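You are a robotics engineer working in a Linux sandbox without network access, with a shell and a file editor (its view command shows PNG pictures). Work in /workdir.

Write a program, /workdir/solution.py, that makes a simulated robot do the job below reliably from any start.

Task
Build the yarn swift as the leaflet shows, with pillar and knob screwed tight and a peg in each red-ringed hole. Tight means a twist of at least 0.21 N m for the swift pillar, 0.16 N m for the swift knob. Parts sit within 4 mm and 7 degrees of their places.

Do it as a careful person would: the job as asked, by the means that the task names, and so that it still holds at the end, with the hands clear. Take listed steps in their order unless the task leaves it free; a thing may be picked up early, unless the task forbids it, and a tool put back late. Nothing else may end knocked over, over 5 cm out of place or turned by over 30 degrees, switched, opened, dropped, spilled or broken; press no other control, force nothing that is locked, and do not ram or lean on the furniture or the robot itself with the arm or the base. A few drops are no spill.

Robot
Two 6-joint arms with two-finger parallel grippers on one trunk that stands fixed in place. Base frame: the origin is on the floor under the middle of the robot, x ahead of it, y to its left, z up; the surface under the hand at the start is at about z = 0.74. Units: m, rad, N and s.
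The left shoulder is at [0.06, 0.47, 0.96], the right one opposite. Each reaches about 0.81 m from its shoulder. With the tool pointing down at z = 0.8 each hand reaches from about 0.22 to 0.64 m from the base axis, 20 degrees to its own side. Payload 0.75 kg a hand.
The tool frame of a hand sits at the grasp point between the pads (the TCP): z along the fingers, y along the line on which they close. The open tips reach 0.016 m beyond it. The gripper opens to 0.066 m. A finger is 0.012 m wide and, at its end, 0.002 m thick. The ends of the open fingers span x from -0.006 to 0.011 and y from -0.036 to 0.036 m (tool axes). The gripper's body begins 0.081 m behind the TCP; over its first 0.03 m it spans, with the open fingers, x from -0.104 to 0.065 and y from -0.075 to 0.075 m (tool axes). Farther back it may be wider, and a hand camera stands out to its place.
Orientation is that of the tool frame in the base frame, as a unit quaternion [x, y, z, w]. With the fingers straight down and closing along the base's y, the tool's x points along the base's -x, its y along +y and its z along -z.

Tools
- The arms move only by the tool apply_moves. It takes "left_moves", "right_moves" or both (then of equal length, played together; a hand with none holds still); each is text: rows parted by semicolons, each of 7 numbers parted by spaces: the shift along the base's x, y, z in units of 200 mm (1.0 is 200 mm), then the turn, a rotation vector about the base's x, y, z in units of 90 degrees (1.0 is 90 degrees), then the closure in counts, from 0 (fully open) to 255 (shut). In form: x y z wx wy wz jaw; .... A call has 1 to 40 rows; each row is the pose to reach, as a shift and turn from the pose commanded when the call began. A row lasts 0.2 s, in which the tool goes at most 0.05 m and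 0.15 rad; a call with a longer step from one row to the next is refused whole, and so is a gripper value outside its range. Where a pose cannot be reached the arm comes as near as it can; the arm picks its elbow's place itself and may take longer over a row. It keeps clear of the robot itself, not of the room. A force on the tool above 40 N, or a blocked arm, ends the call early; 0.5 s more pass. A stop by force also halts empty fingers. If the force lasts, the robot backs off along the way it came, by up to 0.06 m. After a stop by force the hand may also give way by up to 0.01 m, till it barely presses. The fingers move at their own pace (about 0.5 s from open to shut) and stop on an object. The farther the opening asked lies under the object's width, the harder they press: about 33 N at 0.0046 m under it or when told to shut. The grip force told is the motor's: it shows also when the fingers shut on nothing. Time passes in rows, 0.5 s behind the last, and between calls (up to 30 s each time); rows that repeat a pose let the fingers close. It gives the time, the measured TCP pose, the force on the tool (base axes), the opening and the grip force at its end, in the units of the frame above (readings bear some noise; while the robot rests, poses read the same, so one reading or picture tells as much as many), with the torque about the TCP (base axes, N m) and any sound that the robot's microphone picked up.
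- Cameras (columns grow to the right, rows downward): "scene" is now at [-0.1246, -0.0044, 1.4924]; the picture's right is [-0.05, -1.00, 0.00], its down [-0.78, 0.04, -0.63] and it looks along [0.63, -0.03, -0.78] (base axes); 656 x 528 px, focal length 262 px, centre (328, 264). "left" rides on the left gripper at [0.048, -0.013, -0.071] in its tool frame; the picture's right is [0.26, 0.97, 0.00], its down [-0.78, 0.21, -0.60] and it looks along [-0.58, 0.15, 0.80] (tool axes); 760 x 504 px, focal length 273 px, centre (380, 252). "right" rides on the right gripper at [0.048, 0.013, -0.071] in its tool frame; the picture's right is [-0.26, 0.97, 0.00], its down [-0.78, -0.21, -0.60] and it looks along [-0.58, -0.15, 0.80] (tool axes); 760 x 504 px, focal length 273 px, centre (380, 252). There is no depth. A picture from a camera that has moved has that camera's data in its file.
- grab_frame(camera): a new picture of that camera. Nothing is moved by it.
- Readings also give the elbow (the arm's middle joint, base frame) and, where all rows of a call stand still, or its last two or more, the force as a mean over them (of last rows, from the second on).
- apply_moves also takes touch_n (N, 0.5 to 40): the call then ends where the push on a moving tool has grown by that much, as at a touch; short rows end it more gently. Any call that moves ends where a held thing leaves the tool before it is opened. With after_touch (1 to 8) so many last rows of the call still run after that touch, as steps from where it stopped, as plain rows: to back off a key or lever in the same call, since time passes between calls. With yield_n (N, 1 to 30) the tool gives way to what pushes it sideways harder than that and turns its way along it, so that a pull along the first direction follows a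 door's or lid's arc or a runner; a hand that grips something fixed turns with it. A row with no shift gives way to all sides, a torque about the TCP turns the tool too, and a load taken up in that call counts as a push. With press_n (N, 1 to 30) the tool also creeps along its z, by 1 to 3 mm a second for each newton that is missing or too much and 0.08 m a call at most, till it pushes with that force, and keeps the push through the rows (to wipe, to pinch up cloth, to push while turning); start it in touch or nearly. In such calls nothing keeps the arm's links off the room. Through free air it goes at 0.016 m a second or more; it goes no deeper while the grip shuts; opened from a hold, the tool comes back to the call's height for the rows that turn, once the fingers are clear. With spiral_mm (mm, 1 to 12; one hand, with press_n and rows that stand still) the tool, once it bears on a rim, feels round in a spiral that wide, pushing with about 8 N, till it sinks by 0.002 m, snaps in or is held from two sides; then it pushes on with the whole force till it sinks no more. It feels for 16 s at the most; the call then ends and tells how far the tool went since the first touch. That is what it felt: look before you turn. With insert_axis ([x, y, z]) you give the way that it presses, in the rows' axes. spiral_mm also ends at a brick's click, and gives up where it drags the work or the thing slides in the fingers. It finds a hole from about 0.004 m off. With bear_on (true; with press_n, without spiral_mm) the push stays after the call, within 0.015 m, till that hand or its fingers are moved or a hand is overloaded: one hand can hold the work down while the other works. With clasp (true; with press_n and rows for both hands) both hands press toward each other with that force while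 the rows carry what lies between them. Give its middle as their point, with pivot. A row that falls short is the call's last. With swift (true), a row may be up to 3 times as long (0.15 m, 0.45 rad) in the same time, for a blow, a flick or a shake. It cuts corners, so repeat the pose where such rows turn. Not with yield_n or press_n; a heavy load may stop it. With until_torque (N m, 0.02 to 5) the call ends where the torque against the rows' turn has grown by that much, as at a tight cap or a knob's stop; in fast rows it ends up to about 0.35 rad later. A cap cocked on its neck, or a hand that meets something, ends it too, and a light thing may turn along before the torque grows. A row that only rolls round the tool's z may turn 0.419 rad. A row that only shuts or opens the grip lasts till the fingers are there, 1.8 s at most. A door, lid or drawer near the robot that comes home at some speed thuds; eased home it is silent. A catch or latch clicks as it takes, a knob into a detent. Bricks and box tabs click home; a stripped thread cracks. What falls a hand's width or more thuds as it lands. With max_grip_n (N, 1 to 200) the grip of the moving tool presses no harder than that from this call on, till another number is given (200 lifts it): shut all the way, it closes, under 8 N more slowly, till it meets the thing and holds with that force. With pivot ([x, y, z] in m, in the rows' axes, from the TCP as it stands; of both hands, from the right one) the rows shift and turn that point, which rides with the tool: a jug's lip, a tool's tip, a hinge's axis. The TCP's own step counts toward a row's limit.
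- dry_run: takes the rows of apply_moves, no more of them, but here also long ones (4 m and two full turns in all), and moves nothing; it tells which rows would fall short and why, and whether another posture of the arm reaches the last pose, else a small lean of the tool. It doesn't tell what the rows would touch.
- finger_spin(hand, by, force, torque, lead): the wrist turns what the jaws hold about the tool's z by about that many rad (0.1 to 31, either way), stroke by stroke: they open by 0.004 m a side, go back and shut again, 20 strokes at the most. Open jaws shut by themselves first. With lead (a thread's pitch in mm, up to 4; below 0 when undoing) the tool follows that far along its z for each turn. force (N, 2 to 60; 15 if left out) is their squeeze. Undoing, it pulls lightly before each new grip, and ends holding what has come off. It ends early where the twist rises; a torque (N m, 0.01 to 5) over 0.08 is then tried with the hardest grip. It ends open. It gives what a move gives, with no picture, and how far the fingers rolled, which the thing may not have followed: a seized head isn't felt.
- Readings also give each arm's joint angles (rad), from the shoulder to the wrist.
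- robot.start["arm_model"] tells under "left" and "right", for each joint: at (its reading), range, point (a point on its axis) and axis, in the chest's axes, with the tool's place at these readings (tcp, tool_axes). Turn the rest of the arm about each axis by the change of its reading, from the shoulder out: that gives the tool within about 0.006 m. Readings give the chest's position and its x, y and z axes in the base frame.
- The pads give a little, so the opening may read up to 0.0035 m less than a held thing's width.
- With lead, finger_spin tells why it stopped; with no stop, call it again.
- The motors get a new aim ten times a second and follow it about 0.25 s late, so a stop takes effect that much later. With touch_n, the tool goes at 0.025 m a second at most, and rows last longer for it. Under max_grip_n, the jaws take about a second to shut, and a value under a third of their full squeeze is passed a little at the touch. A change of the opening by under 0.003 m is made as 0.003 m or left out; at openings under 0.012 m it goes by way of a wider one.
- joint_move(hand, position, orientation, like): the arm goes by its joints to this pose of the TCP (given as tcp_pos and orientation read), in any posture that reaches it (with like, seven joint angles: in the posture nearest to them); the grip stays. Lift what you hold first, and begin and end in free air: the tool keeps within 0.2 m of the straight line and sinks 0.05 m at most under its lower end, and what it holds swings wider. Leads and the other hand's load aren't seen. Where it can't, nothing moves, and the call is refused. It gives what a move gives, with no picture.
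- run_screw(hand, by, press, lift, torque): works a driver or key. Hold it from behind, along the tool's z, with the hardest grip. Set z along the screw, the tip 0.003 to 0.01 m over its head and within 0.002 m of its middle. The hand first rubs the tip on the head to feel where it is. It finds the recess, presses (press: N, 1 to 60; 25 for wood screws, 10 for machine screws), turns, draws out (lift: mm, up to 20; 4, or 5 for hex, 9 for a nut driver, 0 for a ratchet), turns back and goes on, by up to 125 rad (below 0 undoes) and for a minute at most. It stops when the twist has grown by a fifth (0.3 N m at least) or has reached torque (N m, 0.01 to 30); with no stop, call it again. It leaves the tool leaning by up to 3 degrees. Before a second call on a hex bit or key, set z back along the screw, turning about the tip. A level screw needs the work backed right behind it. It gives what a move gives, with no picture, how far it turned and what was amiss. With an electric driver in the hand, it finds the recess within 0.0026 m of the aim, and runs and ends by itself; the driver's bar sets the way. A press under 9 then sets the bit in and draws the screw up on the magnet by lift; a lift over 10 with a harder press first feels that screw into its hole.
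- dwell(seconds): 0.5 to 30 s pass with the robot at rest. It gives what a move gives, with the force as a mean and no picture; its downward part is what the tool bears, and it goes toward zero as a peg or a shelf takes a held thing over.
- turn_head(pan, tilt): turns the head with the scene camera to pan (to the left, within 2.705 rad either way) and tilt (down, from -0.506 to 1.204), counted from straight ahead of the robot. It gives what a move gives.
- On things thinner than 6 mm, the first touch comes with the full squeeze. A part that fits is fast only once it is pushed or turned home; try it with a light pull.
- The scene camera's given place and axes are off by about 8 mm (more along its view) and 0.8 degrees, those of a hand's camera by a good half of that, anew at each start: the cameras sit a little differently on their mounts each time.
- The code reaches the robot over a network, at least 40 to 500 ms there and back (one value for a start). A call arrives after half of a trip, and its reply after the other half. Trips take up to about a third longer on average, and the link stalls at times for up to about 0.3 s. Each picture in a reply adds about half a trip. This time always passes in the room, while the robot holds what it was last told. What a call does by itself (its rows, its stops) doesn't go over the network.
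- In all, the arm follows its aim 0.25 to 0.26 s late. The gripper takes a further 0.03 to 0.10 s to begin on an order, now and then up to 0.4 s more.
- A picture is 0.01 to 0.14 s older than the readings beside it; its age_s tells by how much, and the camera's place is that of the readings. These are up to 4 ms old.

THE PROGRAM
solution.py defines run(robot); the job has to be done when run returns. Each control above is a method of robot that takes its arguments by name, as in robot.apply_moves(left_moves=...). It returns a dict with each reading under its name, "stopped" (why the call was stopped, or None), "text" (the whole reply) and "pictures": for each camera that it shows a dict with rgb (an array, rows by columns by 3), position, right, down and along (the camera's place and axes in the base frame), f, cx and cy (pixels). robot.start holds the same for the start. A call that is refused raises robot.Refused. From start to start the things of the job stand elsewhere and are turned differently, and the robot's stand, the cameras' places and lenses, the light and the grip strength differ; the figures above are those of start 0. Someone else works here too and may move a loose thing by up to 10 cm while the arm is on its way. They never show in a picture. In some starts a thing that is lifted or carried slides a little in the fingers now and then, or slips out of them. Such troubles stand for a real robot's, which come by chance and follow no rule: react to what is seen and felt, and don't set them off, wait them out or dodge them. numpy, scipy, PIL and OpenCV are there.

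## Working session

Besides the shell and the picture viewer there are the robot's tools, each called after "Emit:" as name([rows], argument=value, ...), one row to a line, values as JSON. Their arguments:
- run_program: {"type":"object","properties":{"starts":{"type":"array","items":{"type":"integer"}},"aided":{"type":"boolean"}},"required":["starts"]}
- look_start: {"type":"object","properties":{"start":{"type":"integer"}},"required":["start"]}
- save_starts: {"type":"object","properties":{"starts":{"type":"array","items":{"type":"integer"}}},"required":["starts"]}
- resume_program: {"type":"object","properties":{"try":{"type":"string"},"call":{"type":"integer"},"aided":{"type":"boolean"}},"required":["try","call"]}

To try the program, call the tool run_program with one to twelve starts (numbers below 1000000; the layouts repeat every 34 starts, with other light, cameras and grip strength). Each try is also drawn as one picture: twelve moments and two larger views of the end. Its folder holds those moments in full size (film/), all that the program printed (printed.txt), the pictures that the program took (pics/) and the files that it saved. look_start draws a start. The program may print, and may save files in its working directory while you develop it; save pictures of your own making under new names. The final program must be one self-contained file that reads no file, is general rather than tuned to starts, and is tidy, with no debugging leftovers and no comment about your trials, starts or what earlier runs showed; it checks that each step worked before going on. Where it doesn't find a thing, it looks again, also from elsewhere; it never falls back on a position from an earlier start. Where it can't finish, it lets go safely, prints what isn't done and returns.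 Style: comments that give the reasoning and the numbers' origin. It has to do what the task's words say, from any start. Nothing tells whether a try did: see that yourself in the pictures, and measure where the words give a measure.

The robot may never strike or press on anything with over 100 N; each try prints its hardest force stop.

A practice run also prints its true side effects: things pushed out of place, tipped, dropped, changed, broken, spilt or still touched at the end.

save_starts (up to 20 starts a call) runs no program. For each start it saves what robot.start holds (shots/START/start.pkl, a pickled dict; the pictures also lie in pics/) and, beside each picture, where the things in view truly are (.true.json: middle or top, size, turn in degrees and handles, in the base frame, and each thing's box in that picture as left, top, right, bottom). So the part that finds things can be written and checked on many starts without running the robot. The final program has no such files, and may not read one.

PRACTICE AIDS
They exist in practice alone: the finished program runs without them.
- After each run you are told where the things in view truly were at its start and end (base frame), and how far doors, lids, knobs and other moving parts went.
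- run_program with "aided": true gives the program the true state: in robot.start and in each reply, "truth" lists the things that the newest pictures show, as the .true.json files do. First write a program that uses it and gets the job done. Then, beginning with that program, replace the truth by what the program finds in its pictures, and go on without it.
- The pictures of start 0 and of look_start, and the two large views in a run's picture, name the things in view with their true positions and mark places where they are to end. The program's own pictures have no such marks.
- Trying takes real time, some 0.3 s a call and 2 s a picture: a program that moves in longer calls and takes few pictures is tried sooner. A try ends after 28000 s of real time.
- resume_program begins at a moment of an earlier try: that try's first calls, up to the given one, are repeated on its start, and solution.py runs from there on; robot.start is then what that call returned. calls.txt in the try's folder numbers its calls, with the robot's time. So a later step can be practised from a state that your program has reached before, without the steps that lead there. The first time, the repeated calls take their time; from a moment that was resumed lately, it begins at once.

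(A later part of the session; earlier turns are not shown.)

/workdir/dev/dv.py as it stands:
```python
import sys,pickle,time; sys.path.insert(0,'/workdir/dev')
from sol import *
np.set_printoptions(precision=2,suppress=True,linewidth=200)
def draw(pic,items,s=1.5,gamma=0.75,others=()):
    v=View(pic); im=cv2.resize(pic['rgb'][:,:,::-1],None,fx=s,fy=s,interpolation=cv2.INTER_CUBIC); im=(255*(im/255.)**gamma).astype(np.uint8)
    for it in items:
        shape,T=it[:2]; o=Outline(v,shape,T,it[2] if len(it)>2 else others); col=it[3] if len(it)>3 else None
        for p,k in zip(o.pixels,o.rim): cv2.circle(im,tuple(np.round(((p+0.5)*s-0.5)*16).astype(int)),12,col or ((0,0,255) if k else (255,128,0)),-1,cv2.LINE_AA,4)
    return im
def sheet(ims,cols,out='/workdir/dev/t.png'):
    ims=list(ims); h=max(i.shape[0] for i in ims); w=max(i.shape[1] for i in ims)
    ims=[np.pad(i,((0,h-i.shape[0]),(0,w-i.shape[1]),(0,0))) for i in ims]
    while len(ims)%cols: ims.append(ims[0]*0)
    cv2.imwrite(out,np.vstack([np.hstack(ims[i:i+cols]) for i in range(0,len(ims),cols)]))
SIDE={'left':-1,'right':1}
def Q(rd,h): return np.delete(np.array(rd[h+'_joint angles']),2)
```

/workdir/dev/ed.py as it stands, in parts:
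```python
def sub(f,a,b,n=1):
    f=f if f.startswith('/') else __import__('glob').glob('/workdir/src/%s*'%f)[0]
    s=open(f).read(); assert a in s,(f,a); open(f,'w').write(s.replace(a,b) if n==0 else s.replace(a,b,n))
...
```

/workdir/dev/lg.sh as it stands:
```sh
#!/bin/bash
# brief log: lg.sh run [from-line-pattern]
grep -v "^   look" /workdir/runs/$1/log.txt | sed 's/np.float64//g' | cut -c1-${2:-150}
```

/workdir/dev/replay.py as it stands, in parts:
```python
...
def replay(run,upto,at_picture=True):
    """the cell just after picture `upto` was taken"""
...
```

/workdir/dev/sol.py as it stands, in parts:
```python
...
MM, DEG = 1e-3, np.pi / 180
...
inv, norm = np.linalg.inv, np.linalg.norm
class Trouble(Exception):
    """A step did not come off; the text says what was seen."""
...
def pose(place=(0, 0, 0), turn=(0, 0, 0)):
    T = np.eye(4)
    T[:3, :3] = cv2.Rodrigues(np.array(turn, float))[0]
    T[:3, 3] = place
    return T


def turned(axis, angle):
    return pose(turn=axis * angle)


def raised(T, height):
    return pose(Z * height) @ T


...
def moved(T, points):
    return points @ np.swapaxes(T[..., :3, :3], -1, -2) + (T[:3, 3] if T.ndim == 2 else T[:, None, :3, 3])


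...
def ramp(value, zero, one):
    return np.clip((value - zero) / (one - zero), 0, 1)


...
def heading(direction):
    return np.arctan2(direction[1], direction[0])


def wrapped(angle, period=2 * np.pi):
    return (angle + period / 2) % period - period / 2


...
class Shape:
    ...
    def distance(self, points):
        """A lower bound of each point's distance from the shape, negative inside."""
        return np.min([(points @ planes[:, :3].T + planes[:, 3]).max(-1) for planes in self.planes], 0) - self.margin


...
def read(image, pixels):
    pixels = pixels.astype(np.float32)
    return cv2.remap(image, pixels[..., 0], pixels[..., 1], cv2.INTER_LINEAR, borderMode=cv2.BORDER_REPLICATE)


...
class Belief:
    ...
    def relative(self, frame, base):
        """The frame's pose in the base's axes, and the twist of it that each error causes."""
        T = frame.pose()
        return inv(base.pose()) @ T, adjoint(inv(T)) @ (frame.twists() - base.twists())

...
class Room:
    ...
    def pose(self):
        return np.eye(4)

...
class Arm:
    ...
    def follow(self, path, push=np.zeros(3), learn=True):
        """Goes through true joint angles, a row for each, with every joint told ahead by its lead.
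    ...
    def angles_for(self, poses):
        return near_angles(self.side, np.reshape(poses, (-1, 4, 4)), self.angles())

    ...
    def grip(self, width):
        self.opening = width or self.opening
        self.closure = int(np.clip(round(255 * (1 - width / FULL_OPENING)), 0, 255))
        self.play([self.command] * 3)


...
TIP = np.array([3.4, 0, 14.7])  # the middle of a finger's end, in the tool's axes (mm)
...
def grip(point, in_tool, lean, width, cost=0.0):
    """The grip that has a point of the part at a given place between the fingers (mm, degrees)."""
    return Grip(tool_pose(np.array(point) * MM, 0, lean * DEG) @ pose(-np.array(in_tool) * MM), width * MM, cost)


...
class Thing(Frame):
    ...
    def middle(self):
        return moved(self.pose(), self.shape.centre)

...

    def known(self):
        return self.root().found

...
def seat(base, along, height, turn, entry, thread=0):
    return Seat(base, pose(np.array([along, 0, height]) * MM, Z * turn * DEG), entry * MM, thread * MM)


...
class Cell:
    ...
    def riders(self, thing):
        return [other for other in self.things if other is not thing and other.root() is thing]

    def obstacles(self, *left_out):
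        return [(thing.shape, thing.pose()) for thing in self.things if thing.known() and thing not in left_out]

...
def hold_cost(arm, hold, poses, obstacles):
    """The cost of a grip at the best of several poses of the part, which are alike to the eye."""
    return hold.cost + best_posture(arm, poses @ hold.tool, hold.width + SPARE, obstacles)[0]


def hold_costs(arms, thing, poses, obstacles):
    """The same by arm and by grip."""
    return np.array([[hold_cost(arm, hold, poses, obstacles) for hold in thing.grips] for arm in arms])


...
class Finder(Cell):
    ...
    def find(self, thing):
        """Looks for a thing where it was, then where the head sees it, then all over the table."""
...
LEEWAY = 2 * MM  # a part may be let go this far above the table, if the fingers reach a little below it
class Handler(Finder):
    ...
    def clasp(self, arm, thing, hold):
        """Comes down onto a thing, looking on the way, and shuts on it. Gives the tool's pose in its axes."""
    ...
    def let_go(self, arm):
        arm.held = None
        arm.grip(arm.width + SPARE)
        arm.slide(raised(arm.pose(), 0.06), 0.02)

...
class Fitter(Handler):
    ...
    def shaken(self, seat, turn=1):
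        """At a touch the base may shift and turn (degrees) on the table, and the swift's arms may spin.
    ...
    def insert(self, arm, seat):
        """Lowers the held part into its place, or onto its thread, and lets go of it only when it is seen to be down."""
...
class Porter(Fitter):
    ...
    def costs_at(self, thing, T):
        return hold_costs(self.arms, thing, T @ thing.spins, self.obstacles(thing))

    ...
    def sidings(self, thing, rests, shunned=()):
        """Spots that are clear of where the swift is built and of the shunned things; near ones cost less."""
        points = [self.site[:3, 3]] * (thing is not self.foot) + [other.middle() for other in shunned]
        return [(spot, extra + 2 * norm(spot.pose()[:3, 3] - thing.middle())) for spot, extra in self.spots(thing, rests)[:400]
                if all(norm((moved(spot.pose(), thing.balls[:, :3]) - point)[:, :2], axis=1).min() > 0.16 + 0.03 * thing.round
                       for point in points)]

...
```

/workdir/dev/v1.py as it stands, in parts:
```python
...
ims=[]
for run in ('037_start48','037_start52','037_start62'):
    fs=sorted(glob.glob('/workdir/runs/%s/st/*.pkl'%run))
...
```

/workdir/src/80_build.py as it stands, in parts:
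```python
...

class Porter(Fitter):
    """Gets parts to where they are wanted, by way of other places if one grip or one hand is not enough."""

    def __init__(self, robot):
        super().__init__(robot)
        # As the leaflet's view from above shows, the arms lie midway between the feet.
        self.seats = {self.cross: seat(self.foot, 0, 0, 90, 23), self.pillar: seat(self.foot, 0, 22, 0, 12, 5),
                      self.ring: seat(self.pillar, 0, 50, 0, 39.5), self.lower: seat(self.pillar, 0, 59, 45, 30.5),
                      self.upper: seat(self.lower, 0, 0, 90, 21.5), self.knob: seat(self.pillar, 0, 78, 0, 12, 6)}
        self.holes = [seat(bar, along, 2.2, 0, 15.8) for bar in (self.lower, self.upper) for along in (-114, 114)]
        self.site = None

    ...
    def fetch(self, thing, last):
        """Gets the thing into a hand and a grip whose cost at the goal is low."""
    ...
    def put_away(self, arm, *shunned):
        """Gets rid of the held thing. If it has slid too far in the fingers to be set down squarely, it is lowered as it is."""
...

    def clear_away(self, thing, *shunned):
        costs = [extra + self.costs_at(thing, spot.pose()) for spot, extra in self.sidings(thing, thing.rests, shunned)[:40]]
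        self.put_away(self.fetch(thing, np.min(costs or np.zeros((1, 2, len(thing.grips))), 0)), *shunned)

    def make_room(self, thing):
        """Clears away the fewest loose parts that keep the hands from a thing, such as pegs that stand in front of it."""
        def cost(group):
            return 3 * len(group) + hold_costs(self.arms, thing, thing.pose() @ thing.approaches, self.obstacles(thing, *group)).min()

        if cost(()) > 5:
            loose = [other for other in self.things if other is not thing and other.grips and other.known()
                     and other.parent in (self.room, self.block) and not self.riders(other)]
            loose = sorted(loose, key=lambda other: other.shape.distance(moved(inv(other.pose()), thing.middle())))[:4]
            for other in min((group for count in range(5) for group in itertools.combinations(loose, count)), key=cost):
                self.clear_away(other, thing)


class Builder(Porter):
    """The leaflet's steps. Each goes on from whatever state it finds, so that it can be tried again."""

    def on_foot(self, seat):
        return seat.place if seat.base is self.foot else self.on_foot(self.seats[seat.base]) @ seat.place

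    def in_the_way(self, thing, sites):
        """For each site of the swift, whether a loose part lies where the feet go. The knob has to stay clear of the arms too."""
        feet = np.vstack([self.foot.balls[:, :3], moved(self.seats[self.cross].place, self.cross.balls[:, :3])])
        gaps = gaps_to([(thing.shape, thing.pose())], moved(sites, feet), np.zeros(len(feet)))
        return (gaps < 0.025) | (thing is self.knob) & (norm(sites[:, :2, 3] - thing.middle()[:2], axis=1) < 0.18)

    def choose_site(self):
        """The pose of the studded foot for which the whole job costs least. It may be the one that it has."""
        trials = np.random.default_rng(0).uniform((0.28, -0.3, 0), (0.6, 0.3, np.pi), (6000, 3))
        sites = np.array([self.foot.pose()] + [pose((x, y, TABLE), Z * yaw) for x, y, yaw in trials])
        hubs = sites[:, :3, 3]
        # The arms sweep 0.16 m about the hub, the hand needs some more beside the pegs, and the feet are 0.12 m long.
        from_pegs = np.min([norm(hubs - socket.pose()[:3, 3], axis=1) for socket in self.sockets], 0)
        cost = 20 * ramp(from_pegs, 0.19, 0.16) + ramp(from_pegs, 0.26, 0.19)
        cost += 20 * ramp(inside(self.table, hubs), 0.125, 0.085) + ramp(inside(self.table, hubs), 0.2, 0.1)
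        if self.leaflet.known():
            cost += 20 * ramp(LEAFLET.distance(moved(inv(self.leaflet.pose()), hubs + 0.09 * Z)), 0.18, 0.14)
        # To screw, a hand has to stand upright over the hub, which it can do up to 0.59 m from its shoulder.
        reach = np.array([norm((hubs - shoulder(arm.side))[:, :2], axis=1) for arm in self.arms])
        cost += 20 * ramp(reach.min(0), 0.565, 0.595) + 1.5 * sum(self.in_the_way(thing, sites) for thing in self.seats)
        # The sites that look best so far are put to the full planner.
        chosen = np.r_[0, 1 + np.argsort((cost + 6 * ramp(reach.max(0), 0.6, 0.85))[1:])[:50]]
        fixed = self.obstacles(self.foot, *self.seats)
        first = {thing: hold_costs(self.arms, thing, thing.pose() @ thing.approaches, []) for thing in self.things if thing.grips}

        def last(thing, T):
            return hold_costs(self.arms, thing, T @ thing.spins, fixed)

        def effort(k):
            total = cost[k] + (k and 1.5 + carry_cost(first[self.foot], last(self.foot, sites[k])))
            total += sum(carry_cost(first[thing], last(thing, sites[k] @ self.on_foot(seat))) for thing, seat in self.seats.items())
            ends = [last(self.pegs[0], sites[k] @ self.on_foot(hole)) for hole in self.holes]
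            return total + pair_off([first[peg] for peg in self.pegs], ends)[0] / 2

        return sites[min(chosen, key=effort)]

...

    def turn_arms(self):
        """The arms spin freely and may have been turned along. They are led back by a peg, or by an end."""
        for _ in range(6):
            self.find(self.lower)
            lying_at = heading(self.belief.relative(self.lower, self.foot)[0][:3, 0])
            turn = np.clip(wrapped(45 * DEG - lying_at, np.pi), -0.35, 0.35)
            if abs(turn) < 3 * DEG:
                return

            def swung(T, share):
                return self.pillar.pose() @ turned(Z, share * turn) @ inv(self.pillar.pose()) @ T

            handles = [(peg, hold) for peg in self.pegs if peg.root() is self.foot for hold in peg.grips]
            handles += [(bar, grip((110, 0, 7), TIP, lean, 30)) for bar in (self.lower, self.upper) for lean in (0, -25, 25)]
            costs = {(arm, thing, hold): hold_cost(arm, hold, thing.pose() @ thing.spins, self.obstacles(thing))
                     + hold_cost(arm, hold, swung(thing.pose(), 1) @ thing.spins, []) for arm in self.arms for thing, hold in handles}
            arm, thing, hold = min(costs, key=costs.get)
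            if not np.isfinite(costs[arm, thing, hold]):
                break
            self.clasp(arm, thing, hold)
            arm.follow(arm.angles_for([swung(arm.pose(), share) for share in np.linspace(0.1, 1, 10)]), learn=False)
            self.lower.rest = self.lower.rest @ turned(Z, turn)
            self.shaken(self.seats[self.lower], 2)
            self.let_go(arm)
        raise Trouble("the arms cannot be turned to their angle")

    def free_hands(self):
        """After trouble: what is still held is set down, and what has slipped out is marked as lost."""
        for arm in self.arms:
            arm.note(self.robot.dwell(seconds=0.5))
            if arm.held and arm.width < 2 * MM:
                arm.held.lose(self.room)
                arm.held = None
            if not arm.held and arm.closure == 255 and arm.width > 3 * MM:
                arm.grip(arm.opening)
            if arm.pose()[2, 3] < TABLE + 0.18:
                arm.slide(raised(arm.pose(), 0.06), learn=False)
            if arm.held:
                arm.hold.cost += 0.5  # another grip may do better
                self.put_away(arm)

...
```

View /workdir/dev/t.png

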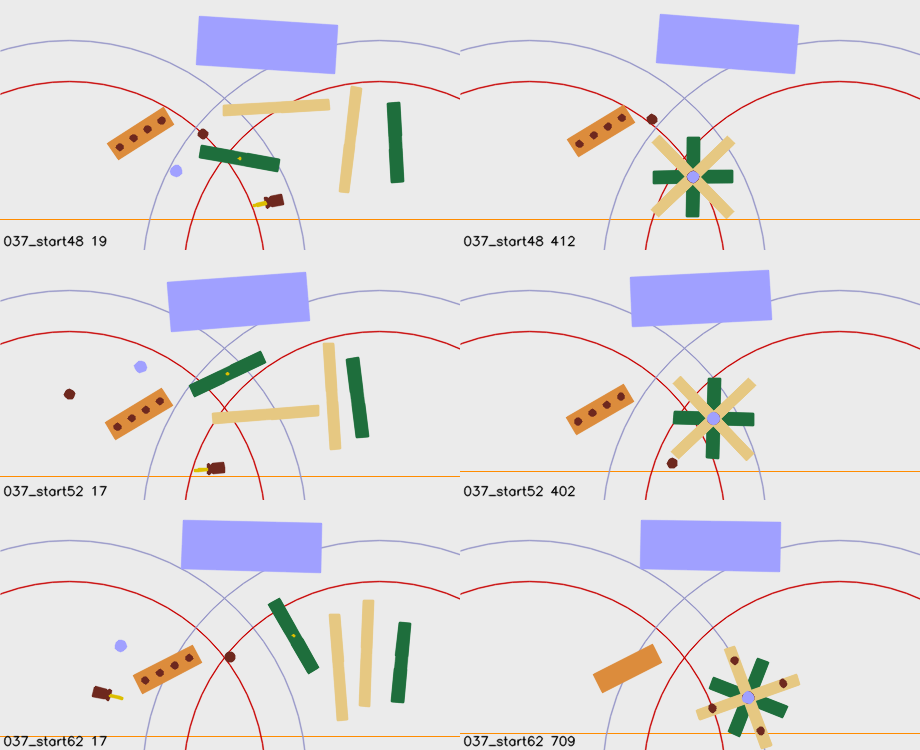

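```bash
cd /workdir; dev/lg.sh 037_start52 170 | tail -60 | head -45; tail -5 runs/037_start52/calls.txt
```

```text
   regrip #221 right h 2.35 w 30.4 idle 9 yaw 92.5
   stroke None 8 8 6 9
   regrip #233 right h 1.54 w 30.4 idle 6 yaw 92.1
   stroke 0.14 14 20
   tighten True 54 41
== checkpoint 242 t=378
Done: the pillar screwed tight.
>> clasp #246 t=383 left bearing ring grip(lean 20 at [-2.  0. 19.])
   shut 32.5 miss [-1.6  0.2 -2.6  1.3  8.6  1.6]
>> insert #256 t=396 left seat(pillar [389. -85. 813.])
   lined up #267 [ 0.4  0.2 -1.5 -1.5 -2.  -0.6]
   sunk #273 2.5 F [-3.0, 6.4, 2.7]
   sunk #275 2.2 F [0.9, -1.6, 5.6]
   sunk #277 2.0 F [-0.1, 1.8, 3.1]
   sunk #279 2.2 F [-4.0, 7.6, 0.9]
   lined up #292 [ 0.3 -0.1  0.2 -0.9  0.1  1.5]
   sunk #296 0.3 F [-0.5, 0.7, 7.2]
   inserted [('ring', (1.0))]
== checkpoint 301 t=474
Done: the ring put on.
>> clasp #305 t=479 right lower arm grip(lean 0 at [34.  0. 22.])
   shut 29.0 miss [ 0.   0.2  0.1 -1.6 -4.3  2.3]
>> insert #315 t=492 right seat(pillar [392. -86. 822.])
   lined up #326 [ 0.3  0.8 -0.4  4.6 -1.7  0.3]
   sunk #330 0.6 F [0.1, 0.2, 0.6]
   inserted [('lower', (0.5)), ('ring', (-8.1))]
== checkpoint 335 t=523
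Done: the lower arm put on.
>> clasp #338 t=526 right upper arm grip(lean 0 at [34.  0. 22.])
   shut 29.0 miss [-1.4 -0.  -0.7  2.7  4.6 -1.8]
>> insert #348 t=539 right seat(lower arm [391. -87. 822.])
   lined up #358 [ 0.2 -0.  -0.8 -0.8 -0.2 -0. ]
   sunk #361 0.1 F [0.1, -0.2, 3.6]
   inserted [('upper', (0.3))]
== checkpoint 366 t=566
Done: the upper arm put on.
Trouble: no hand can take the knob where it has to go.
>> free_hands #369 t=570 
Trouble: no hand can take the knob where it has to go.
>> free_hands #372 t=577 
Trouble: no hand can take the knob where it has to go.
>> free_hands #375 t=585 
>> find #378 t=592 studded foot
>> find #382 t=597 peg block
>> find #387 t=604 knob
418 664.9 s dwell
419 667.6 s apply_moves
420 668.7 s dwell
421 670.4 s joint_move
422 672.1 s joint_move
```

```bash
cd /workdir; dev/lg.sh 037_start62 170 | grep -n -i "insert\|screw\|twist\|turn\|tight\|Done\|sink" | tail -50; cat dev/hook.py | head -80
```

```text
22:>> insert #75 t=145 right seat(studded foot [ 322. -162.  740.])
25:   inserted [('cross', (0.1))]
27:Done: the feet crossed.
30:>> insert #109 t=198 left seat(studded foot [ 323. -160.  762.])
36:   inserted [('cross', (-21.7)), ('pillar', (4.5))]
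47:   tighten True 39 39
49:Done: the pillar screwed tight.
52:>> insert #217 t=387 left seat(pillar [ 318. -165.  813.])
55:   inserted [('ring', (0.8))]
57:Done: the ring put on.
66:>> insert #268 t=470 right seat(pillar [ 318. -164.  821.])
71:   inserted [('lower', (2.1)), ('ring', (-8.2))]
73:Done: the lower arm put on.
76:>> insert #320 t=546 right seat(lower arm [ 317. -164.  824.])
79:   inserted [('upper', (0.1))]
81:Done: the upper arm put on.
84:>> insert #356 t=598 right seat(pillar [ 318. -164.  840.])
87:   inserted [('lower', (-17.3)), ('knob', (4.1)), ('ring', (-27.2))]
102:   tighten False 17 20 21 25 20 32 19
105:   tighten False 22 22 22 19 23 27 26
108:   tighten True 19 29 39 40
110:Done: the knob screwed tight.
112:>> turn_arms #543 t=864 
119:Done: the arms set to their angle.
123:>> insert #579 t=917 left seat(lower arm [ 409. -151.  817.])
126:   inserted [('p1', (0.9))]
129:>> insert #616 t=986 left seat(lower arm [ 197. -232.  834.])
132:   inserted [('p3', (0.5))]
135:>> insert #647 t=1045 right seat(upper arm [ 341. -299.  825.])
138:   inserted [('p4', (0.4))]
141:>> insert #676 t=1098 left seat(upper arm [265. -84. 826.])
144:   inserted [('p2', (-0.5))]
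146:Done: the pegs put in.
148:>> turn_arms #705 t=1148 
152:Done: the arms' angle checked.
import os; os.environ['OMP_NUM_THREADS']='1'
"""development wrappers: logging, overlays, truth"""
from dv import *
import sol,os
class Rec:
    def __init__(s,robot):
        s.r=robot; s.start=robot.start; s.Refused=robot.Refused; s.n=0; s.truth=robot.start.get('truth'); s.log=[]; s.clock=0; s.pic=None
    def __getattr__(s,name):
        if name.startswith('__') or name=='r': raise AttributeError(name)
        f=getattr(s.r,name)
        def call(**kw):
            flush()
            try: out=f(**kw)
            except s.Refused as e:
                print('   !! REFUSED after',s.n,name,e,{k:np.round(v,3) if isinstance(v,list) else v for k,v in kw.items()}); raise
            s.n+=1; s.log.append((name,kw,out))
            if out.get('truth'): s.truth=out['truth']
            if name=='grab_frame': s.pic=out['pictures'][kw['camera']]
            s.clock=out.get('clock',s.clock)
            extra={k:v for k,v in out.items() if not(k.startswith('left_') or k.startswith('right_') or k in('text','pictures','truth','clock','chest position','chest axes','head pan, tilt','stopped','arm_model','taken') or 'allow a turn' in k)}
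            if extra or out.get('stopped'): print('   !! call',s.n,name,out.get('stopped'),extra)
            return out
        return call
    def save(s): flush(); pickle.dump((s.start,s.log),open('rec.pkl','wb'))
    def __getstate__(s): return {}
VERBOSE=True
SHORT=lambda t:{'studded foot':'foot','bearing ring':'ring','peg block':'block'}.get(t.name,t.name.replace('peg ','p').split()[0])
PENDING=[]
def flush():
    while PENDING: PENDING.pop(0)()
def spy(C):
    match,view=C.match,C.view
    def match_(self,v,camera,thing,frame):
        m=match(self,v,camera,thing,frame)
        if m is not None:
            d=norm(m.T[:3,3]-self.belief.expect(frame,camera)[0][:3,3])*1000
            self._seen.append((thing,m,bool(m.convincing()),d,frame is not thing))
        return m
    def view_(self,camera):
        v=view(self,camera); self._seen=seen=[]; pic,n=self.robot.pic,self.robot.n
        os.makedirs('st',exist_ok=True); pickle.dump((self,pic,camera),open('st/%03d.pkl'%n,'wb'))
        PENDING.append(lambda:report(self,camera,seen,pic,n)); return v
    C.match,C.view=match_,view_
def report(self,camera,seen,pic,n):
    best={}
    for k,e in enumerate(seen):
        key=(e[0],'g') if e[4] else (e[0],k)
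        if key not in best or e[1].merit()>best[key][1].merit(): best[key]=e
    seen=list(best.values()); name='H' if camera is self.head else camera.parent.name[0]
    print('   look',n,name,' | '.join('%s%s%s %d/%d/%d z%.1f d%.1f'%('' if ok else '**','?'*g,SHORT(t),m.support*100,m.fixed.min()*100,m.colour*100,m.surprise,d) for t,m,ok,d,g in seen))
    items=[]
    for t,m,ok,d,g in seen:
        try: Outline(View(pic),t.shape,m.T,[]) if False else None; items.append((t.shape,m.T,self.in_sight(camera,t),None if ok else (0,255,255)))
        except Exception: pass
    os.makedirs('ov',exist_ok=True); cv2.imwrite('ov/%03d.jpg'%n,draw(pic,items,1.25),[cv2.IMWRITE_JPEG_QUALITY,88])
def from_truth(cell,truth,sig=2,only=None):
    pegs=iter(cell.pegs)
    for t in truth:
        c=np.array(t['centre']); yaw=t['yaw']*DEG; n=t['name']; T=pose([c[0],c[1],TABLE],Z*yaw)
        th={'studded swift foot':cell.foot,'cross foot':cell.cross,'bearing ring':cell.ring,'swift knob':cell.knob,'swift pillar':cell.pillar,'peg block':cell.block,'leaflet':cell.leaflet}.get(n)
        if n=='swift arm': th=cell.lower if t['tilt']<90 else cell.upper
        if n=='yarn peg': th=next(pegs); T=raised(T,.004)
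        if n=='swift pillar' and t['tilt']>45: T=T@pose([.0445,0,0],Z*np.pi)@cell.pillar.rests[0]
        if th is None or (only and th is not only): continue
        th.put(cell.room,T,ON_TABLE+spread((sig,sig,0),(0,0,1))+(spread(0,(1,1,0)) if n=='yarn peg' else 0)); th.found=th.sure=True
def tell(cell,*names):
    for t in cell.robot.truth:
        if any(n in t['name'] for n in names): print('   truth',t['name'],t['centre'],t['yaw'],t['tilt'],t['foot_top_z'])
def where(t):
    T=t.pose(); return '%s at %s yaw %.1f tilt %.1f'%(t.name,np.round(T[:3,3]*1000,1),heading(T[:3,0])/DEG,np.arccos(min(1,T[2,2]))/DEG)
def state(arm,T=None,tag='',point=np.zeros(3)):
    m=arm.miss(T,point)*1000 if T is not None else None
    print(tag,arm.name[0],'#%d t=%.0f'%(arm.robot.n,arm.robot.clock),'tcp',np.round(arm.pose()[:3,3]*1000,1),'miss',None if m is None else np.round(m,1),'lead',np.round((arm.command-arm.reading)*1000),'F',arm.reply[arm.name+'_wrist_force'],'T',arm.reply[arm.name+'_torque'],'w',arm.width)
def checkpoint(cell,name):
    pickle.dump(cell,open('/workdir/dev/cp_%s.pkl'%name,'wb')); print('== checkpoint',name,'after call',cell.robot.n); 
sol.CROSSED_FEET=None
def restore(robot,name):
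    cell=pickle.load(open('/workdir/dev/cp_%s.pkl'%name,'rb')); cell.robot=robot
    for t,n in zip(cell.things,make_things(Room(Belief()))): t.shape,t.balls,t.grips,t.rests=n.shape,n.balls,n.grips,n.rests
    for a in cell.arms: a.robot=robot
```

```bash
cd /workdir; dev/lg.sh 037_start62 170 | sed -n '1,22p;57,152p'; 
```

```text
>> find #5 t=7 studded foot
>> find #8 t=13 cross foot
>> find #11 t=18 lower arm
>> find #14 t=23 upper arm
>> find #17 t=26 peg block
>> find #22 t=33 pillar
>> find #25 t=39 knob
>> find #29 t=45 bearing ring
   site [ 0.32 -0.16] 157 foot studded foot at [ 495.5 -208.2  739.8] yaw 29.9 tilt 0.0
>> clasp #33 t=51 right studded foot grip(lean 0 at [34.  0. 22.])
   shut 35.2 miss [ 0.6  0.4  0.3  2.5 -0.3 -1.4]
   !! call 42 apply_moves stopped in row 5 (right hand): the held thing left the tool; the commanded pose is now the measured one {'stopped in row 5 (right hand)': 'the h
Trouble: the right arm did not get there: stopped in row 5 (right hand): the held thing left the tool; the commanded pose is now the measured one.
>> free_hands #42 t=79 
>> find #47 t=86 studded foot
   site [ 0.32 -0.16] 157 foot studded foot at [ 496.4 -207.6  739.9] yaw -149.6 tilt 0.0
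>> clasp #50 t=90 right studded foot grip(lean 0 at [34.  0. 22.])
   shut 35.2 miss [ 1.2  0.3  0.5 -1.3 -0.  -2.5]
>> put_down #59 t=116 right T[ 322. -162.  740.] z[0. 0. 1.]
>> clasp #66 t=132 right cross foot grip(lean 0 at [34.  0. 22.])
   shut 35.2 miss [-0.4  1.   0.2  1.6 -3.9 -0.4]
>> insert #75 t=145 right seat(studded foot [ 322. -162.  740.])
Done: the ring put on.
>> clasp #243 t=433 right lower arm grip(lean 0 at [34.  0. 22.])
   shut 29.1 miss [-0.2  0.4  0.8  0.4 -2.7  2.3]
   !! call 251 apply_moves stopped in row 8 (right hand): the held thing left the tool; the commanded pose is now the measured one {'stopped in row 8 (right hand)': 'the 
Trouble: the right arm did not get there: stopped in row 8 (right hand): the held thing left the tool; the commanded pose is now the measured one.
>> free_hands #251 t=446 
>> find #256 t=453 lower arm
>> clasp #259 t=457 right lower arm grip(lean 0 at [34.  0. 22.])
   shut 29.1 miss [ 0.7  0.6 -0.1 -0.6 -1.4  4.7]
>> insert #268 t=470 right seat(pillar [ 318. -164.  821.])
   lined up #278 [ 0.1 -0.3  0.2 -1.   1.   1. ]
   sunk #284 1.4 F [-0.3, -0.3, 3.0]
   lined up #296 [-1.1 -1.4 -1.4 -3.2  3.   0. ]
   sunk #303 -0.9 F [1.4, -0.4, 6.4]
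   inserted [('lower', (2.1)), ('ring', (-8.2))]
== checkpoint 308 t=530
Done: the lower arm put on.
>> clasp #311 t=534 right upper arm grip(lean 0 at [34.  0. 22.])
   shut 29.1 miss [-0.8  0.6  0.5  0.8 -0.2 -1.6]
>> insert #320 t=546 right seat(lower arm [ 317. -164.  824.])
   lined up #331 [-0.9 -1.6  0.4 -6.2  4.6 -1.7]
   sunk #336 -0.3 F [-2.6, -0.7, 5.2]
   inserted [('upper', (0.1))]
== checkpoint 341 t=577
Done: the upper arm put on.
>> clasp #344 t=581 right knob grip(lean 0 at [-0.  0. 20.])
   shut 25.0 miss [ 0.3  0.4  2.4 -2.5  0.3 -3.8]
>> insert #356 t=598 right seat(pillar [ 318. -164.  840.])
   lined up #362 [-0.2  0.3 -0.  -1.7  0.6 -2.1]
   sunk #364 4.8 F [0.9, 0.4, 6.4]
   inserted [('lower', (-17.3)), ('knob', (4.1)), ('ring', (-27.2))]
   regrip #378 right h 4.67 w 25.9 idle 6 yaw 156.1
   stroke None 9 8 11 13
   regrip #391 right h 4.37 w 25.3 idle 5 yaw 156.1
   stroke None 10 13 9 12
   regrip #406 right h 3.34 w 25.6 idle 12 yaw 155.2
   stroke None 11 8 11 8
   regrip #420 right h 2.39 w 25.6 idle 2 yaw 154.8
   stroke None 7 7 12 12
   regrip #435 right h 1.55 w 25.9 idle 6 yaw 154.6
   stroke None 11 6 8 8 8 13 6 10 10 14 12 11
   regrip #455 right h 0.74 w 25.3 idle 8 yaw 153.8
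   stroke None 12 10 11 11 9 9 8 13 14 15 11 9 12 8 13 12 14 11 7 11 13 16 12
   regrip #487 right h -0.15 w 25.9 idle 5 yaw 153.7
   stroke 0.15 11 17 14 16 14 20
   tighten False 17 20 21 25 20 32 19
   regrip #508 right h -0.33 w 25.9 idle 3 yaw 154.7
   stroke 0.17 22
   tighten False 22 22 22 19 23 27 26
   regrip #524 right h -0.34 w 26.9 idle 9 yaw 156.0
   stroke 0.2 17 17 25
   tighten True 19 29 39 40
== checkpoint 536 t=855
Done: the knob screwed tight.
>> find #539 t=859 studded foot
>> turn_arms #543 t=864 
>> find #543 t=864 lower arm
>> clasp #546 t=868 right lower arm grip(lean 0 at [113.   0.  22.])
   shut 29.4 miss [ 0.1 -0.3  1.1  3.   2.6 -0.3]
>> find #556 t=885 lower arm
   arms at 42.6
== checkpoint 559 t=888
Done: the arms set to their angle.
>> find #561 t=891 studded foot
>> clasp #565 t=896 left peg 1 grip(lean 55 at [-6.  0. 56.])
   shut 14.4 miss [ 0.8 -0.4 -1.7 -0.7  4.7 -1.4]
>> insert #579 t=917 left seat(lower arm [ 409. -151.  817.])
   lined up #592 [-1.3  0.3 -1.1  3.1  5.8 -1.5]
   sunk #596 0.2 F [-1.4, 6.5, 1.8]
   inserted [('p1', (0.9))]
>> clasp #601 t=964 left peg 3 grip(lean 55 at [-6.  0. 56.])
   shut 14.4 miss [-0.4  0.4 -0.3  1.6  4.  -3.1]
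>> insert #616 t=986 left seat(lower arm [ 197. -232.  834.])
   lined up #625 [-0.3 -0.2  1.2  0.1 -1.2  1.4]
   sunk #627 -0.6 F [-0.8, 2.4, 2.5]
   inserted [('p3', (0.5))]
>> clasp #632 t=1022 right peg 4 grip(lean 40 at [-3.  0. 56.])
   shut 14.4 miss [ 0.1  0.8 -1.   1.5  2.1 -4.5]
>> insert #647 t=1045 right seat(upper arm [ 341. -299.  825.])
   lined up #654 [-0.2  0.   0.4 -0.3  2.4 -2.1]
   sunk #658 -1.3 F [1.0, 0.1, 3.9]
   inserted [('p4', (0.4))]
>> clasp #663 t=1077 left peg 2 grip(lean 25 at [-1.  0. 57.])
   shut 14.4 miss [ 0.2 -0.   0.8  4.  -3.2 -2.2]
>> insert #676 t=1098 left seat(upper arm [265. -84. 826.])
   lined up #688 [ 0.2 -0.2  0.5 -1.4  1.3  2.2]
   sunk #692 0.2 F [-1.3, 7.3, 1.2]
   inserted [('p2', (-0.5))]
== checkpoint 697 t=1136
Done: the pegs put in.
>> find #701 t=1143 studded foot
>> turn_arms #705 t=1148 
>> find #705 t=1148 lower arm
   arms at 42.2
== checkpoint 709 t=1153
Done: the arms' angle checked.
```

```bash
cd /workdir; dev/lg.sh 037_start52 170 | head -40; grep -n "knob" runs/037_start52/log.txt | head -20 | cut -c1-220
```

```text
>> find #5 t=7 studded foot
>> find #8 t=13 cross foot
>> find #11 t=17 lower arm
>> find #14 t=21 upper arm
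>> find #17 t=24 peg block
>> find #21 t=30 pillar
>> find #53 t=77 knob
>> find #64 t=92 bearing ring
   site [ 0.4  -0.07] 96 foot studded foot at [534.2 -17.2 739.6] yaw 115.2 tilt 0.0
>> clear_away #67 t=96 lower arm
>> clasp #67 t=96 right lower arm grip(lean 0 at [34.  0. 22.])
   shut 29.0 miss [ 1.   0.9  0.9  2.4 -5.6  1.6]
>> put_away #78 t=124 right
>> put_down #78 t=124 right T[ 454. -509.  740.] z[0. 0. 1.]
>> clasp #85 t=139 left studded foot grip(lean 20 at [-35.   0.  22.])
   shut 35.7 miss [ 0.1 -0.1  1.5 -0.  -0.9  5.5]
>> put_down #95 t=152 left T[399. -74. 740.] z[0. 0. 1.]
>> clasp #102 t=164 right cross foot grip(lean 0 at [34.  0. 22.])
   shut 35.3 miss [ 0.   0.9  0.8  4.3 -7.3 -2.6]
>> insert #114 t=180 right seat(studded foot [400. -73. 740.])
   lined up #124 [-0.8 -0.9 -0.2 -5.1  1.9  2.2]
   sunk #128 0.4 F [-0.8, -2.1, 3.5]
   inserted [('cross', (0.2))]
== checkpoint 133 t=209
Done: the feet crossed.
>> clasp #135 t=212 left pillar grip(lean 55 at [-5.  0. 31.])
   shut 28.3 miss [ 0.6 -0.3  2.   0.  -2.6  1.2]
>> insert #146 t=227 left seat(studded foot [400. -72. 762.])
   lined up #158 [-1.5  1.3 -2.1  8.3  2.1 -2. ]
   sunk #160 5.0 F [-2.6, 5.0, 4.3]
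   inserted [('cross', (-21.4)), ('pillar', (4.1))]
   regrip #177 right h 4.08 w 30.4 idle 7 yaw 96.1
   stroke None 9 13 7 9
   regrip #192 right h 3.79 w 30.4 idle 7 yaw 94.2
   stroke None 8 8 4 13
   regrip #206 right h 3.10 w 30.4 idle 3 yaw 93.9
   stroke None 12 3 13 13
   regrip #221 right h 2.35 w 30.4 idle 9 yaw 92.5
   stroke None 8 8 6 9
   regrip #233 right h 1.54 w 30.4 idle 6 yaw 92.1
1:   look 5 H ?leaflet 100/98/75 z2.4 d24.7 | ?foot 97/89/95 z0.3 d3.2 | ?cross 99/96/100 z0.6 d6.2 | ?lower 96/95/76 z0.7 d3.1 | ?upper 96/93/81 z0.6 d5.9 | ?block 93/87/98 z0.4 d3.3 | ?pillar 63/56/53 z0.7 d3.6 | ?knob
11:   look 21 l block 90/89/99 z1.9 d22.2 | p4 100/95/90 z1.5 d1.1 | p3 100/96/88 z1.3 d0.6 | p2 100/98/86 z1.3 d0.5 | ring 86/77/78 z1.7 d7.1 | knob 74/69/51 z1.9 d8.4
20:>> find #53 t=77 knob
21:   look 58 l **knob 0/47/17 z2.1 d5.1 | block 78/78/100 z0.5 d0.5 | pillar 83/81/97 z2.9 d5.3 | ring 86/83/67 z1.4 d1.9
22:   look 60 H ?knob 100/95/98 z0.7 d2.9
23:   look 64 l knob 97/94/76 z0.9 d1.3 | block 98/98/99 z0.7 d1.0 | p2 100/58/59 z1.3 d0.8 | p1 100/95/95 z0.9 d0.4
60:   look 135 H leaflet 100/98/75 z1.6 d3.1 | foot 100/98/98 z0.4 d0.5 | lower 93/91/83 z0.5 d0.4 | upper 94/91/80 z0.3 d0.1 | block 98/96/97 z0.3 d0.6 | pillar 100/95/77 z0.2 d0.4 | knob 100/95/99 z0.5 d0.7 | ring 89/8
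74:   look 175 r foot 98/97/98 z1.1 d0.4 | cross 97/97/98 z2.0 d0.8 | upper 95/87/88 z0.8 d0.7 | pillar 81/79/74 z0.5 d0.1 | knob 94/74/87 z1.4 d1.2
93:   look 246 H leaflet 100/98/75 z0.8 d1.5 | foot 100/98/98 z0.5 d0.6 | lower 95/94/82 z0.3 d0.1 | upper 93/91/80 z0.4 d0.2 | block 98/96/98 z0.2 d0.3 | knob 100/95/99 z0.2 d0.2 | ring 93/89/89 z0.2 d0.4
117:   look 305 H leaflet 100/98/75 z0.6 d1.2 | foot 98/97/98 z0.4 d0.4 | lower 93/89/82 z0.3 d0.1 | upper 93/90/80 z0.3 d0.2 | block 98/96/97 z0.2 d0.2 | knob 100/95/98 z0.2 d0.2
129:   look 335 r lower 97/97/69 z1.2 d1.3 | foot 94/91/99 z1.1 d0.7 | cross 96/94/99 z0.4 d0.2 | pillar 91/88/99 z1.1 d0.3 | knob 100/89/59 z0.7 d0.7
133:   look 338 H leaflet 100/98/74 z0.5 d0.9 | foot 100/98/89 z0.4 d0.4 | upper 93/92/80 z0.4 d0.2 | block 98/96/98 z0.2 d0.3 | knob 100/95/99 z0.2 d0.2
149:   look 369 H leaflet 100/98/75 z0.5 d0.7 | foot 95/88/65 z0.1 d0.1 | block 98/96/98 z0.2 d0.2 | knob 100/95/98 z0.2 d0.2
150:Trouble: no hand can take the knob where it has to go.
152:   look 372 H leaflet 100/98/75 z0.3 d0.5 | foot 95/88/65 z0.1 d0.1 | block 98/96/98 z0.1 d0.2 | knob 100/95/98 z0.2 d0.2
153:Trouble: no hand can take the knob where it has to go.
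155:   look 375 H leaflet 100/98/75 z0.3 d0.3 | foot 95/88/65 z0.1 d0.1 | block 96/93/98 z0.1 d0.2 | knob 100/95/99 z0.2 d0.2
156:Trouble: no hand can take the knob where it has to go.
158:   look 378 H leaflet 100/98/76 z1.8 d25.3 | foot 97/92/75 z0.5 d9.8 | block 97/93/97 z0.6 d9.0 | knob 100/95/99 z0.3 d4.7
163:>> find #387 t=604 knob
```

```bash
cd /workdir/dev; export OMP_NUM_THREADS=1; cat > v2.py <<'E'
from replay import *
np.set_printoptions(linewidth=200,precision=1,suppress=True)
c=replay('037_start48',412)
t=c.knob; print('knob',c.costs_at(t,t.pose()))
for p in c.pegs: print(p.name,np.round(p.pose()[:2,3]*1000),hold_costs(c.arms,t,t.pose()@t.approaches,c.obstacles(t,p)).min(1)); print(c.costs_at(p,p.pose()))
print('no arms',hold_costs(c.arms,t,t.pose()@t.approaches,c.obstacles(t,c.lower,c.upper)))
for a in (-45,-22,22):
    S=c.pillar.pose()@turned(Z,a*DEG)@inv(c.pillar.pose())
    print(a,hold_costs(c.arms,t,t.pose()@t.approaches,c.obstacles(t,c.lower,c.upper)+[(b.shape,S@b.pose()) for b in (c.lower,c.upper)]).min(1))
p=c.pegs[3]; t0=time.time()
sd=c.sidings(p,p.rests,(t,)); print(len(sd),time.time()-t0)
print(np.min([e+c.costs_at(p,s.pose()) for s,e in sd[:40]],0),time.time()-t0)
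print(np.min([e+c.costs_at(p,raised(s.pose(),LEEWAY)) for s,e in sd[:40]],0))
print(np.min([e+c.costs_at(p,raised(s.pose(),LEEWAY)) for s,e in sd],0))
c=replay('037_start52',402)
t=c.knob; print('knob',c.costs_at(t,t.pose()))
print('no arms',hold_costs(c.arms,t,t.pose()@t.approaches,c.obstacles(t,c.lower,c.upper)))
for a in (-45,-22,22):
    S=c.pillar.pose()@turned(Z,a*DEG)@inv(c.pillar.pose())
    print(a,hold_costs(c.arms,t,t.pose()@t.approaches,c.obstacles(t,c.lower,c.upper)+[(b.shape,S@b.pose()) for b in (c.lower,c.upper)]).min(1))
E
python3 v2.py
```

```text
knob [[inf inf inf inf]
 [inf inf inf inf]]
peg 1 [466. 319.] [inf inf]
[[0.5 0.6 0.6 0.8 0.9 1.  inf]
 [inf inf inf inf inf inf inf]]
peg 2 [491. 276.] [inf inf]
[[0.6 0.9 1.2 1.2 1.2 1.2 inf]
 [inf inf inf inf inf inf inf]]
peg 3 [518. 234.] [inf inf]
[[0.6 1.7 1.8 1.2 1.2 1.2 inf]
 [inf inf inf inf inf inf inf]]
peg 4 [544. 191.] [1.7 inf]
[[0.6 0.7 0.9 inf 1.9 inf inf]
 [inf inf inf inf inf inf inf]]
no arms [[inf 0.9 1.3 1.7]
 [inf inf inf inf]]
-45 [0.9 inf]
-22 [1.6 inf]
22 [0.9 inf]
239 0.18655109405517578
[[inf inf inf 4.2 inf 4.5 3.9]
 [inf inf inf 4.8 inf 5.1 4.3]] 0.6658482551574707
[[inf inf inf 4.1 4.5 4.4 3.8]
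 [inf inf inf 4.7 5.  5.  4.2]]
[[inf inf inf 4.1 4.5 4.3 3.7]
 [inf inf inf 4.6 4.9 4.8 4.2]]
knob [[inf inf inf inf]
 [inf inf inf inf]]
no arms [[0.4 0.9 1.3 1.6]
 [0.4 0.9 1.3 inf]]
-45 [0.4 0.4]
-22 [0.4 0.4]
22 [1.1 inf]
```

```bash
cd /workdir; cp -r src src_bak3; cat dev/ed.py; python3 - <<'E'
import sys; sys.path.insert(0,'dev')
from ed import *
sub('45','''    def known(self):''','''    def carries(self, other):
        """Whether the other thing is this one or is built onto it."""
        return other is self or isinstance(other.parent, Thing) and self.carries(other.parent)

    def known(self):''')
s=open('src/80_build.py').read()
a=s.index('    def turn_arms(self):'); b=s.index('    def free_hands(self):')
s=s[:a]+s[b:]
a=s.index('    def clear_away(self'); b=s.index('class Builder')
s=s[:a]+'''    def clear_away(self, thing, *shunned):
        costs = [extra + self.costs_at(thing, raised(spot.pose(), LEEWAY)) for spot, extra in self.sidings(thing, thing.rests, shunned)[:60]]
        self.put_away(self.fetch(thing, np.min(costs or np.zeros((1, 2, len(thing.grips))), 0)), *shunned)

    def swing(self, turn):
        """The move that turns something about the pillar."""
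        return self.pillar.pose() @ turned(Z, turn) @ inv(self.pillar.pose())

    def arms_angle(self):
        return heading(self.belief.relative(self.lower, self.foot)[0][:3, 0])

    def turn_arms(self, angle=ARMS_ANGLE):
        """The arms spin freely. They are led to an angle by a peg or by an end, 20 degrees at a time."""
        for _ in range(6):
            self.find(self.lower)
            turn = np.clip(wrapped(angle - self.arms_angle(), np.pi), -20 * DEG, 20 * DEG)
            if abs(turn) < 3 * DEG:
                return
            handles = [(peg, hold) for peg in self.pegs if self.lower.carries(peg) for hold in peg.grips]
            handles += [(bar, grip((110, 0, 7), TIP, lean, 30)) for bar in (self.lower, self.upper) for lean in (0, -25, 25)
                        if self.lower.carries(bar)]
            costs = {(arm, thing, hold): hold_cost(arm, hold, thing.pose() @ thing.spins, self.obstacles(thing))
                     + hold_cost(arm, hold, self.swing(turn) @ thing.pose() @ thing.spins, [])
                     for arm in self.arms for thing, hold in handles}
            arm, thing, hold = min(costs, key=costs.get)
            if not np.isfinite(costs[arm, thing, hold]):
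                break
            self.clasp(arm, thing, hold)
            arm.follow(arm.angles_for([self.swing(share * turn) @ arm.pose() for share in np.linspace(0.1, 1, 10)]), learn=False)
            self.lower.rest = self.lower.rest @ turned(Z, turn)
            self.shaken(self.seats[self.lower], 2)
            self.let_go(arm)
        raise Trouble("the arms cannot be turned to their angle")

    def make_room(self, thing):
        """Frees the way to a thing with the least effort: clears away loose parts beside it, or turns the arms aside."""
        def cost(part, group=(), turn=0):
            obstacles = [(other.shape, self.swing(turn * self.lower.carries(other)) @ other.pose())
                         for other in self.things if other.known() and other not in (part, *group)]
            return hold_costs(self.arms, part, part.pose() @ part.approaches, obstacles).min()

        if cost(thing) < 5:
            return
        loose = [other for other in self.things if other is not thing and other.grips and other.known()
                 and other.parent in (self.room, self.block) and not self.riders(other)]
        loose = sorted(loose, key=lambda other: other.shape.distance(moved(inv(other.pose()), thing.middle())))[:4]
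        efforts = {other: 3 + min(cost(other), 10) for other in loose}
        groups = [group for count in range(5) for group in itertools.combinations(sorted(loose, key=efforts.get), count)]
        turns = np.array([0, -20, 20, -40, 40] if self.lower.parent is self.pillar else [0]) * DEG
        group, turn = min(itertools.product(groups, turns),
                          key=lambda way: sum(map(efforts.get, way[0])) + 4 * abs(way[1]) + cost(thing, *way))
        for other in group:
            self.clear_away(other, thing)
        if turn:
            self.turn_arms(self.arms_angle() + turn)


'''+s[b:]
s=s.replace('''class Porter(Fitter):''','''ARMS_ANGLE = 45 * DEG  # in the leaflet's view from above, the arms lie midway between the feet


class Porter(Fitter):''')
s=s.replace('''        # As the leaflet's view from above shows, the arms lie midway between the feet.
''','').replace("seat(self.pillar, 0, 59, 45, 30.5)","seat(self.pillar, 0, 59, ARMS_ANGLE / DEG, 30.5)")
s=s.replace('''        trials = np.random.default_rng(0).uniform((0.28, -0.3, 0)''','''        trials = np.random.default_rng(0).uniform((0.35, -0.3, 0)''')
s=s.replace('''        if self.leaflet.known():
''','''        cost += 20 * ramp(hubs[:, 0], 0.365, 0.345) + ramp(hubs[:, 0], 0.4, 0.365)  # the robot's body ends at x = 0.18
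        if self.leaflet.known():
''')
open('src/80_build.py','w').write(s)
E
python3 dev/build.py; cat dev/build.py dev/mk.py
```

```text
def sub(f,a,b,n=1):
    f=f if f.startswith('/') else __import__('glob').glob('/workdir/src/%s*'%f)[0]
    s=open(f).read(); assert a in s,(f,a); open(f,'w').write(s.replace(a,b) if n==0 else s.replace(a,b,n))
def between(f,a,b,new):
    f=f if f.startswith('/') else __import__('glob').glob('/workdir/src/%s*'%f)[0]
    s=open(f).read(); i=s.index(a); j=s.index(b,i) if b else len(s); open(f,'w').write(s[:i]+new+s[j:])
import glob,sys
src=''.join(open(f).read() for f in sorted(glob.glob('/workdir/src/*.py')))
open('/workdir/dev/sol.py','w').write(src)
"""solution.py = the program, with (default) or without (arg 'final') a recorder of the robot's replies"""
import subprocess,sys
subprocess.run(['python3','/workdir/dev/build.py']); s=open('/workdir/dev/sol.py').read()
if sys.argv[1:]!=['final']: s+='''

class Recorder:
    def __init__(self, robot):
        self.robot, self.start, self.Refused, self.tape = robot, robot.start, robot.Refused, []

    def __getattr__(self, name):
        def call(**arguments):
            reply = getattr(self.robot, name)(**arguments)
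            self.tape.append((name, arguments, reply))
            return reply
        return call


def run(robot, job=run):
    import pickle
    recorder = Recorder(robot)
    try:
        job(recorder)
    finally:
        pickle.dump((robot.start, recorder.tape), open("rec.pkl", "wb"))
'''
open('/workdir/solution.py','w').write(s)
```

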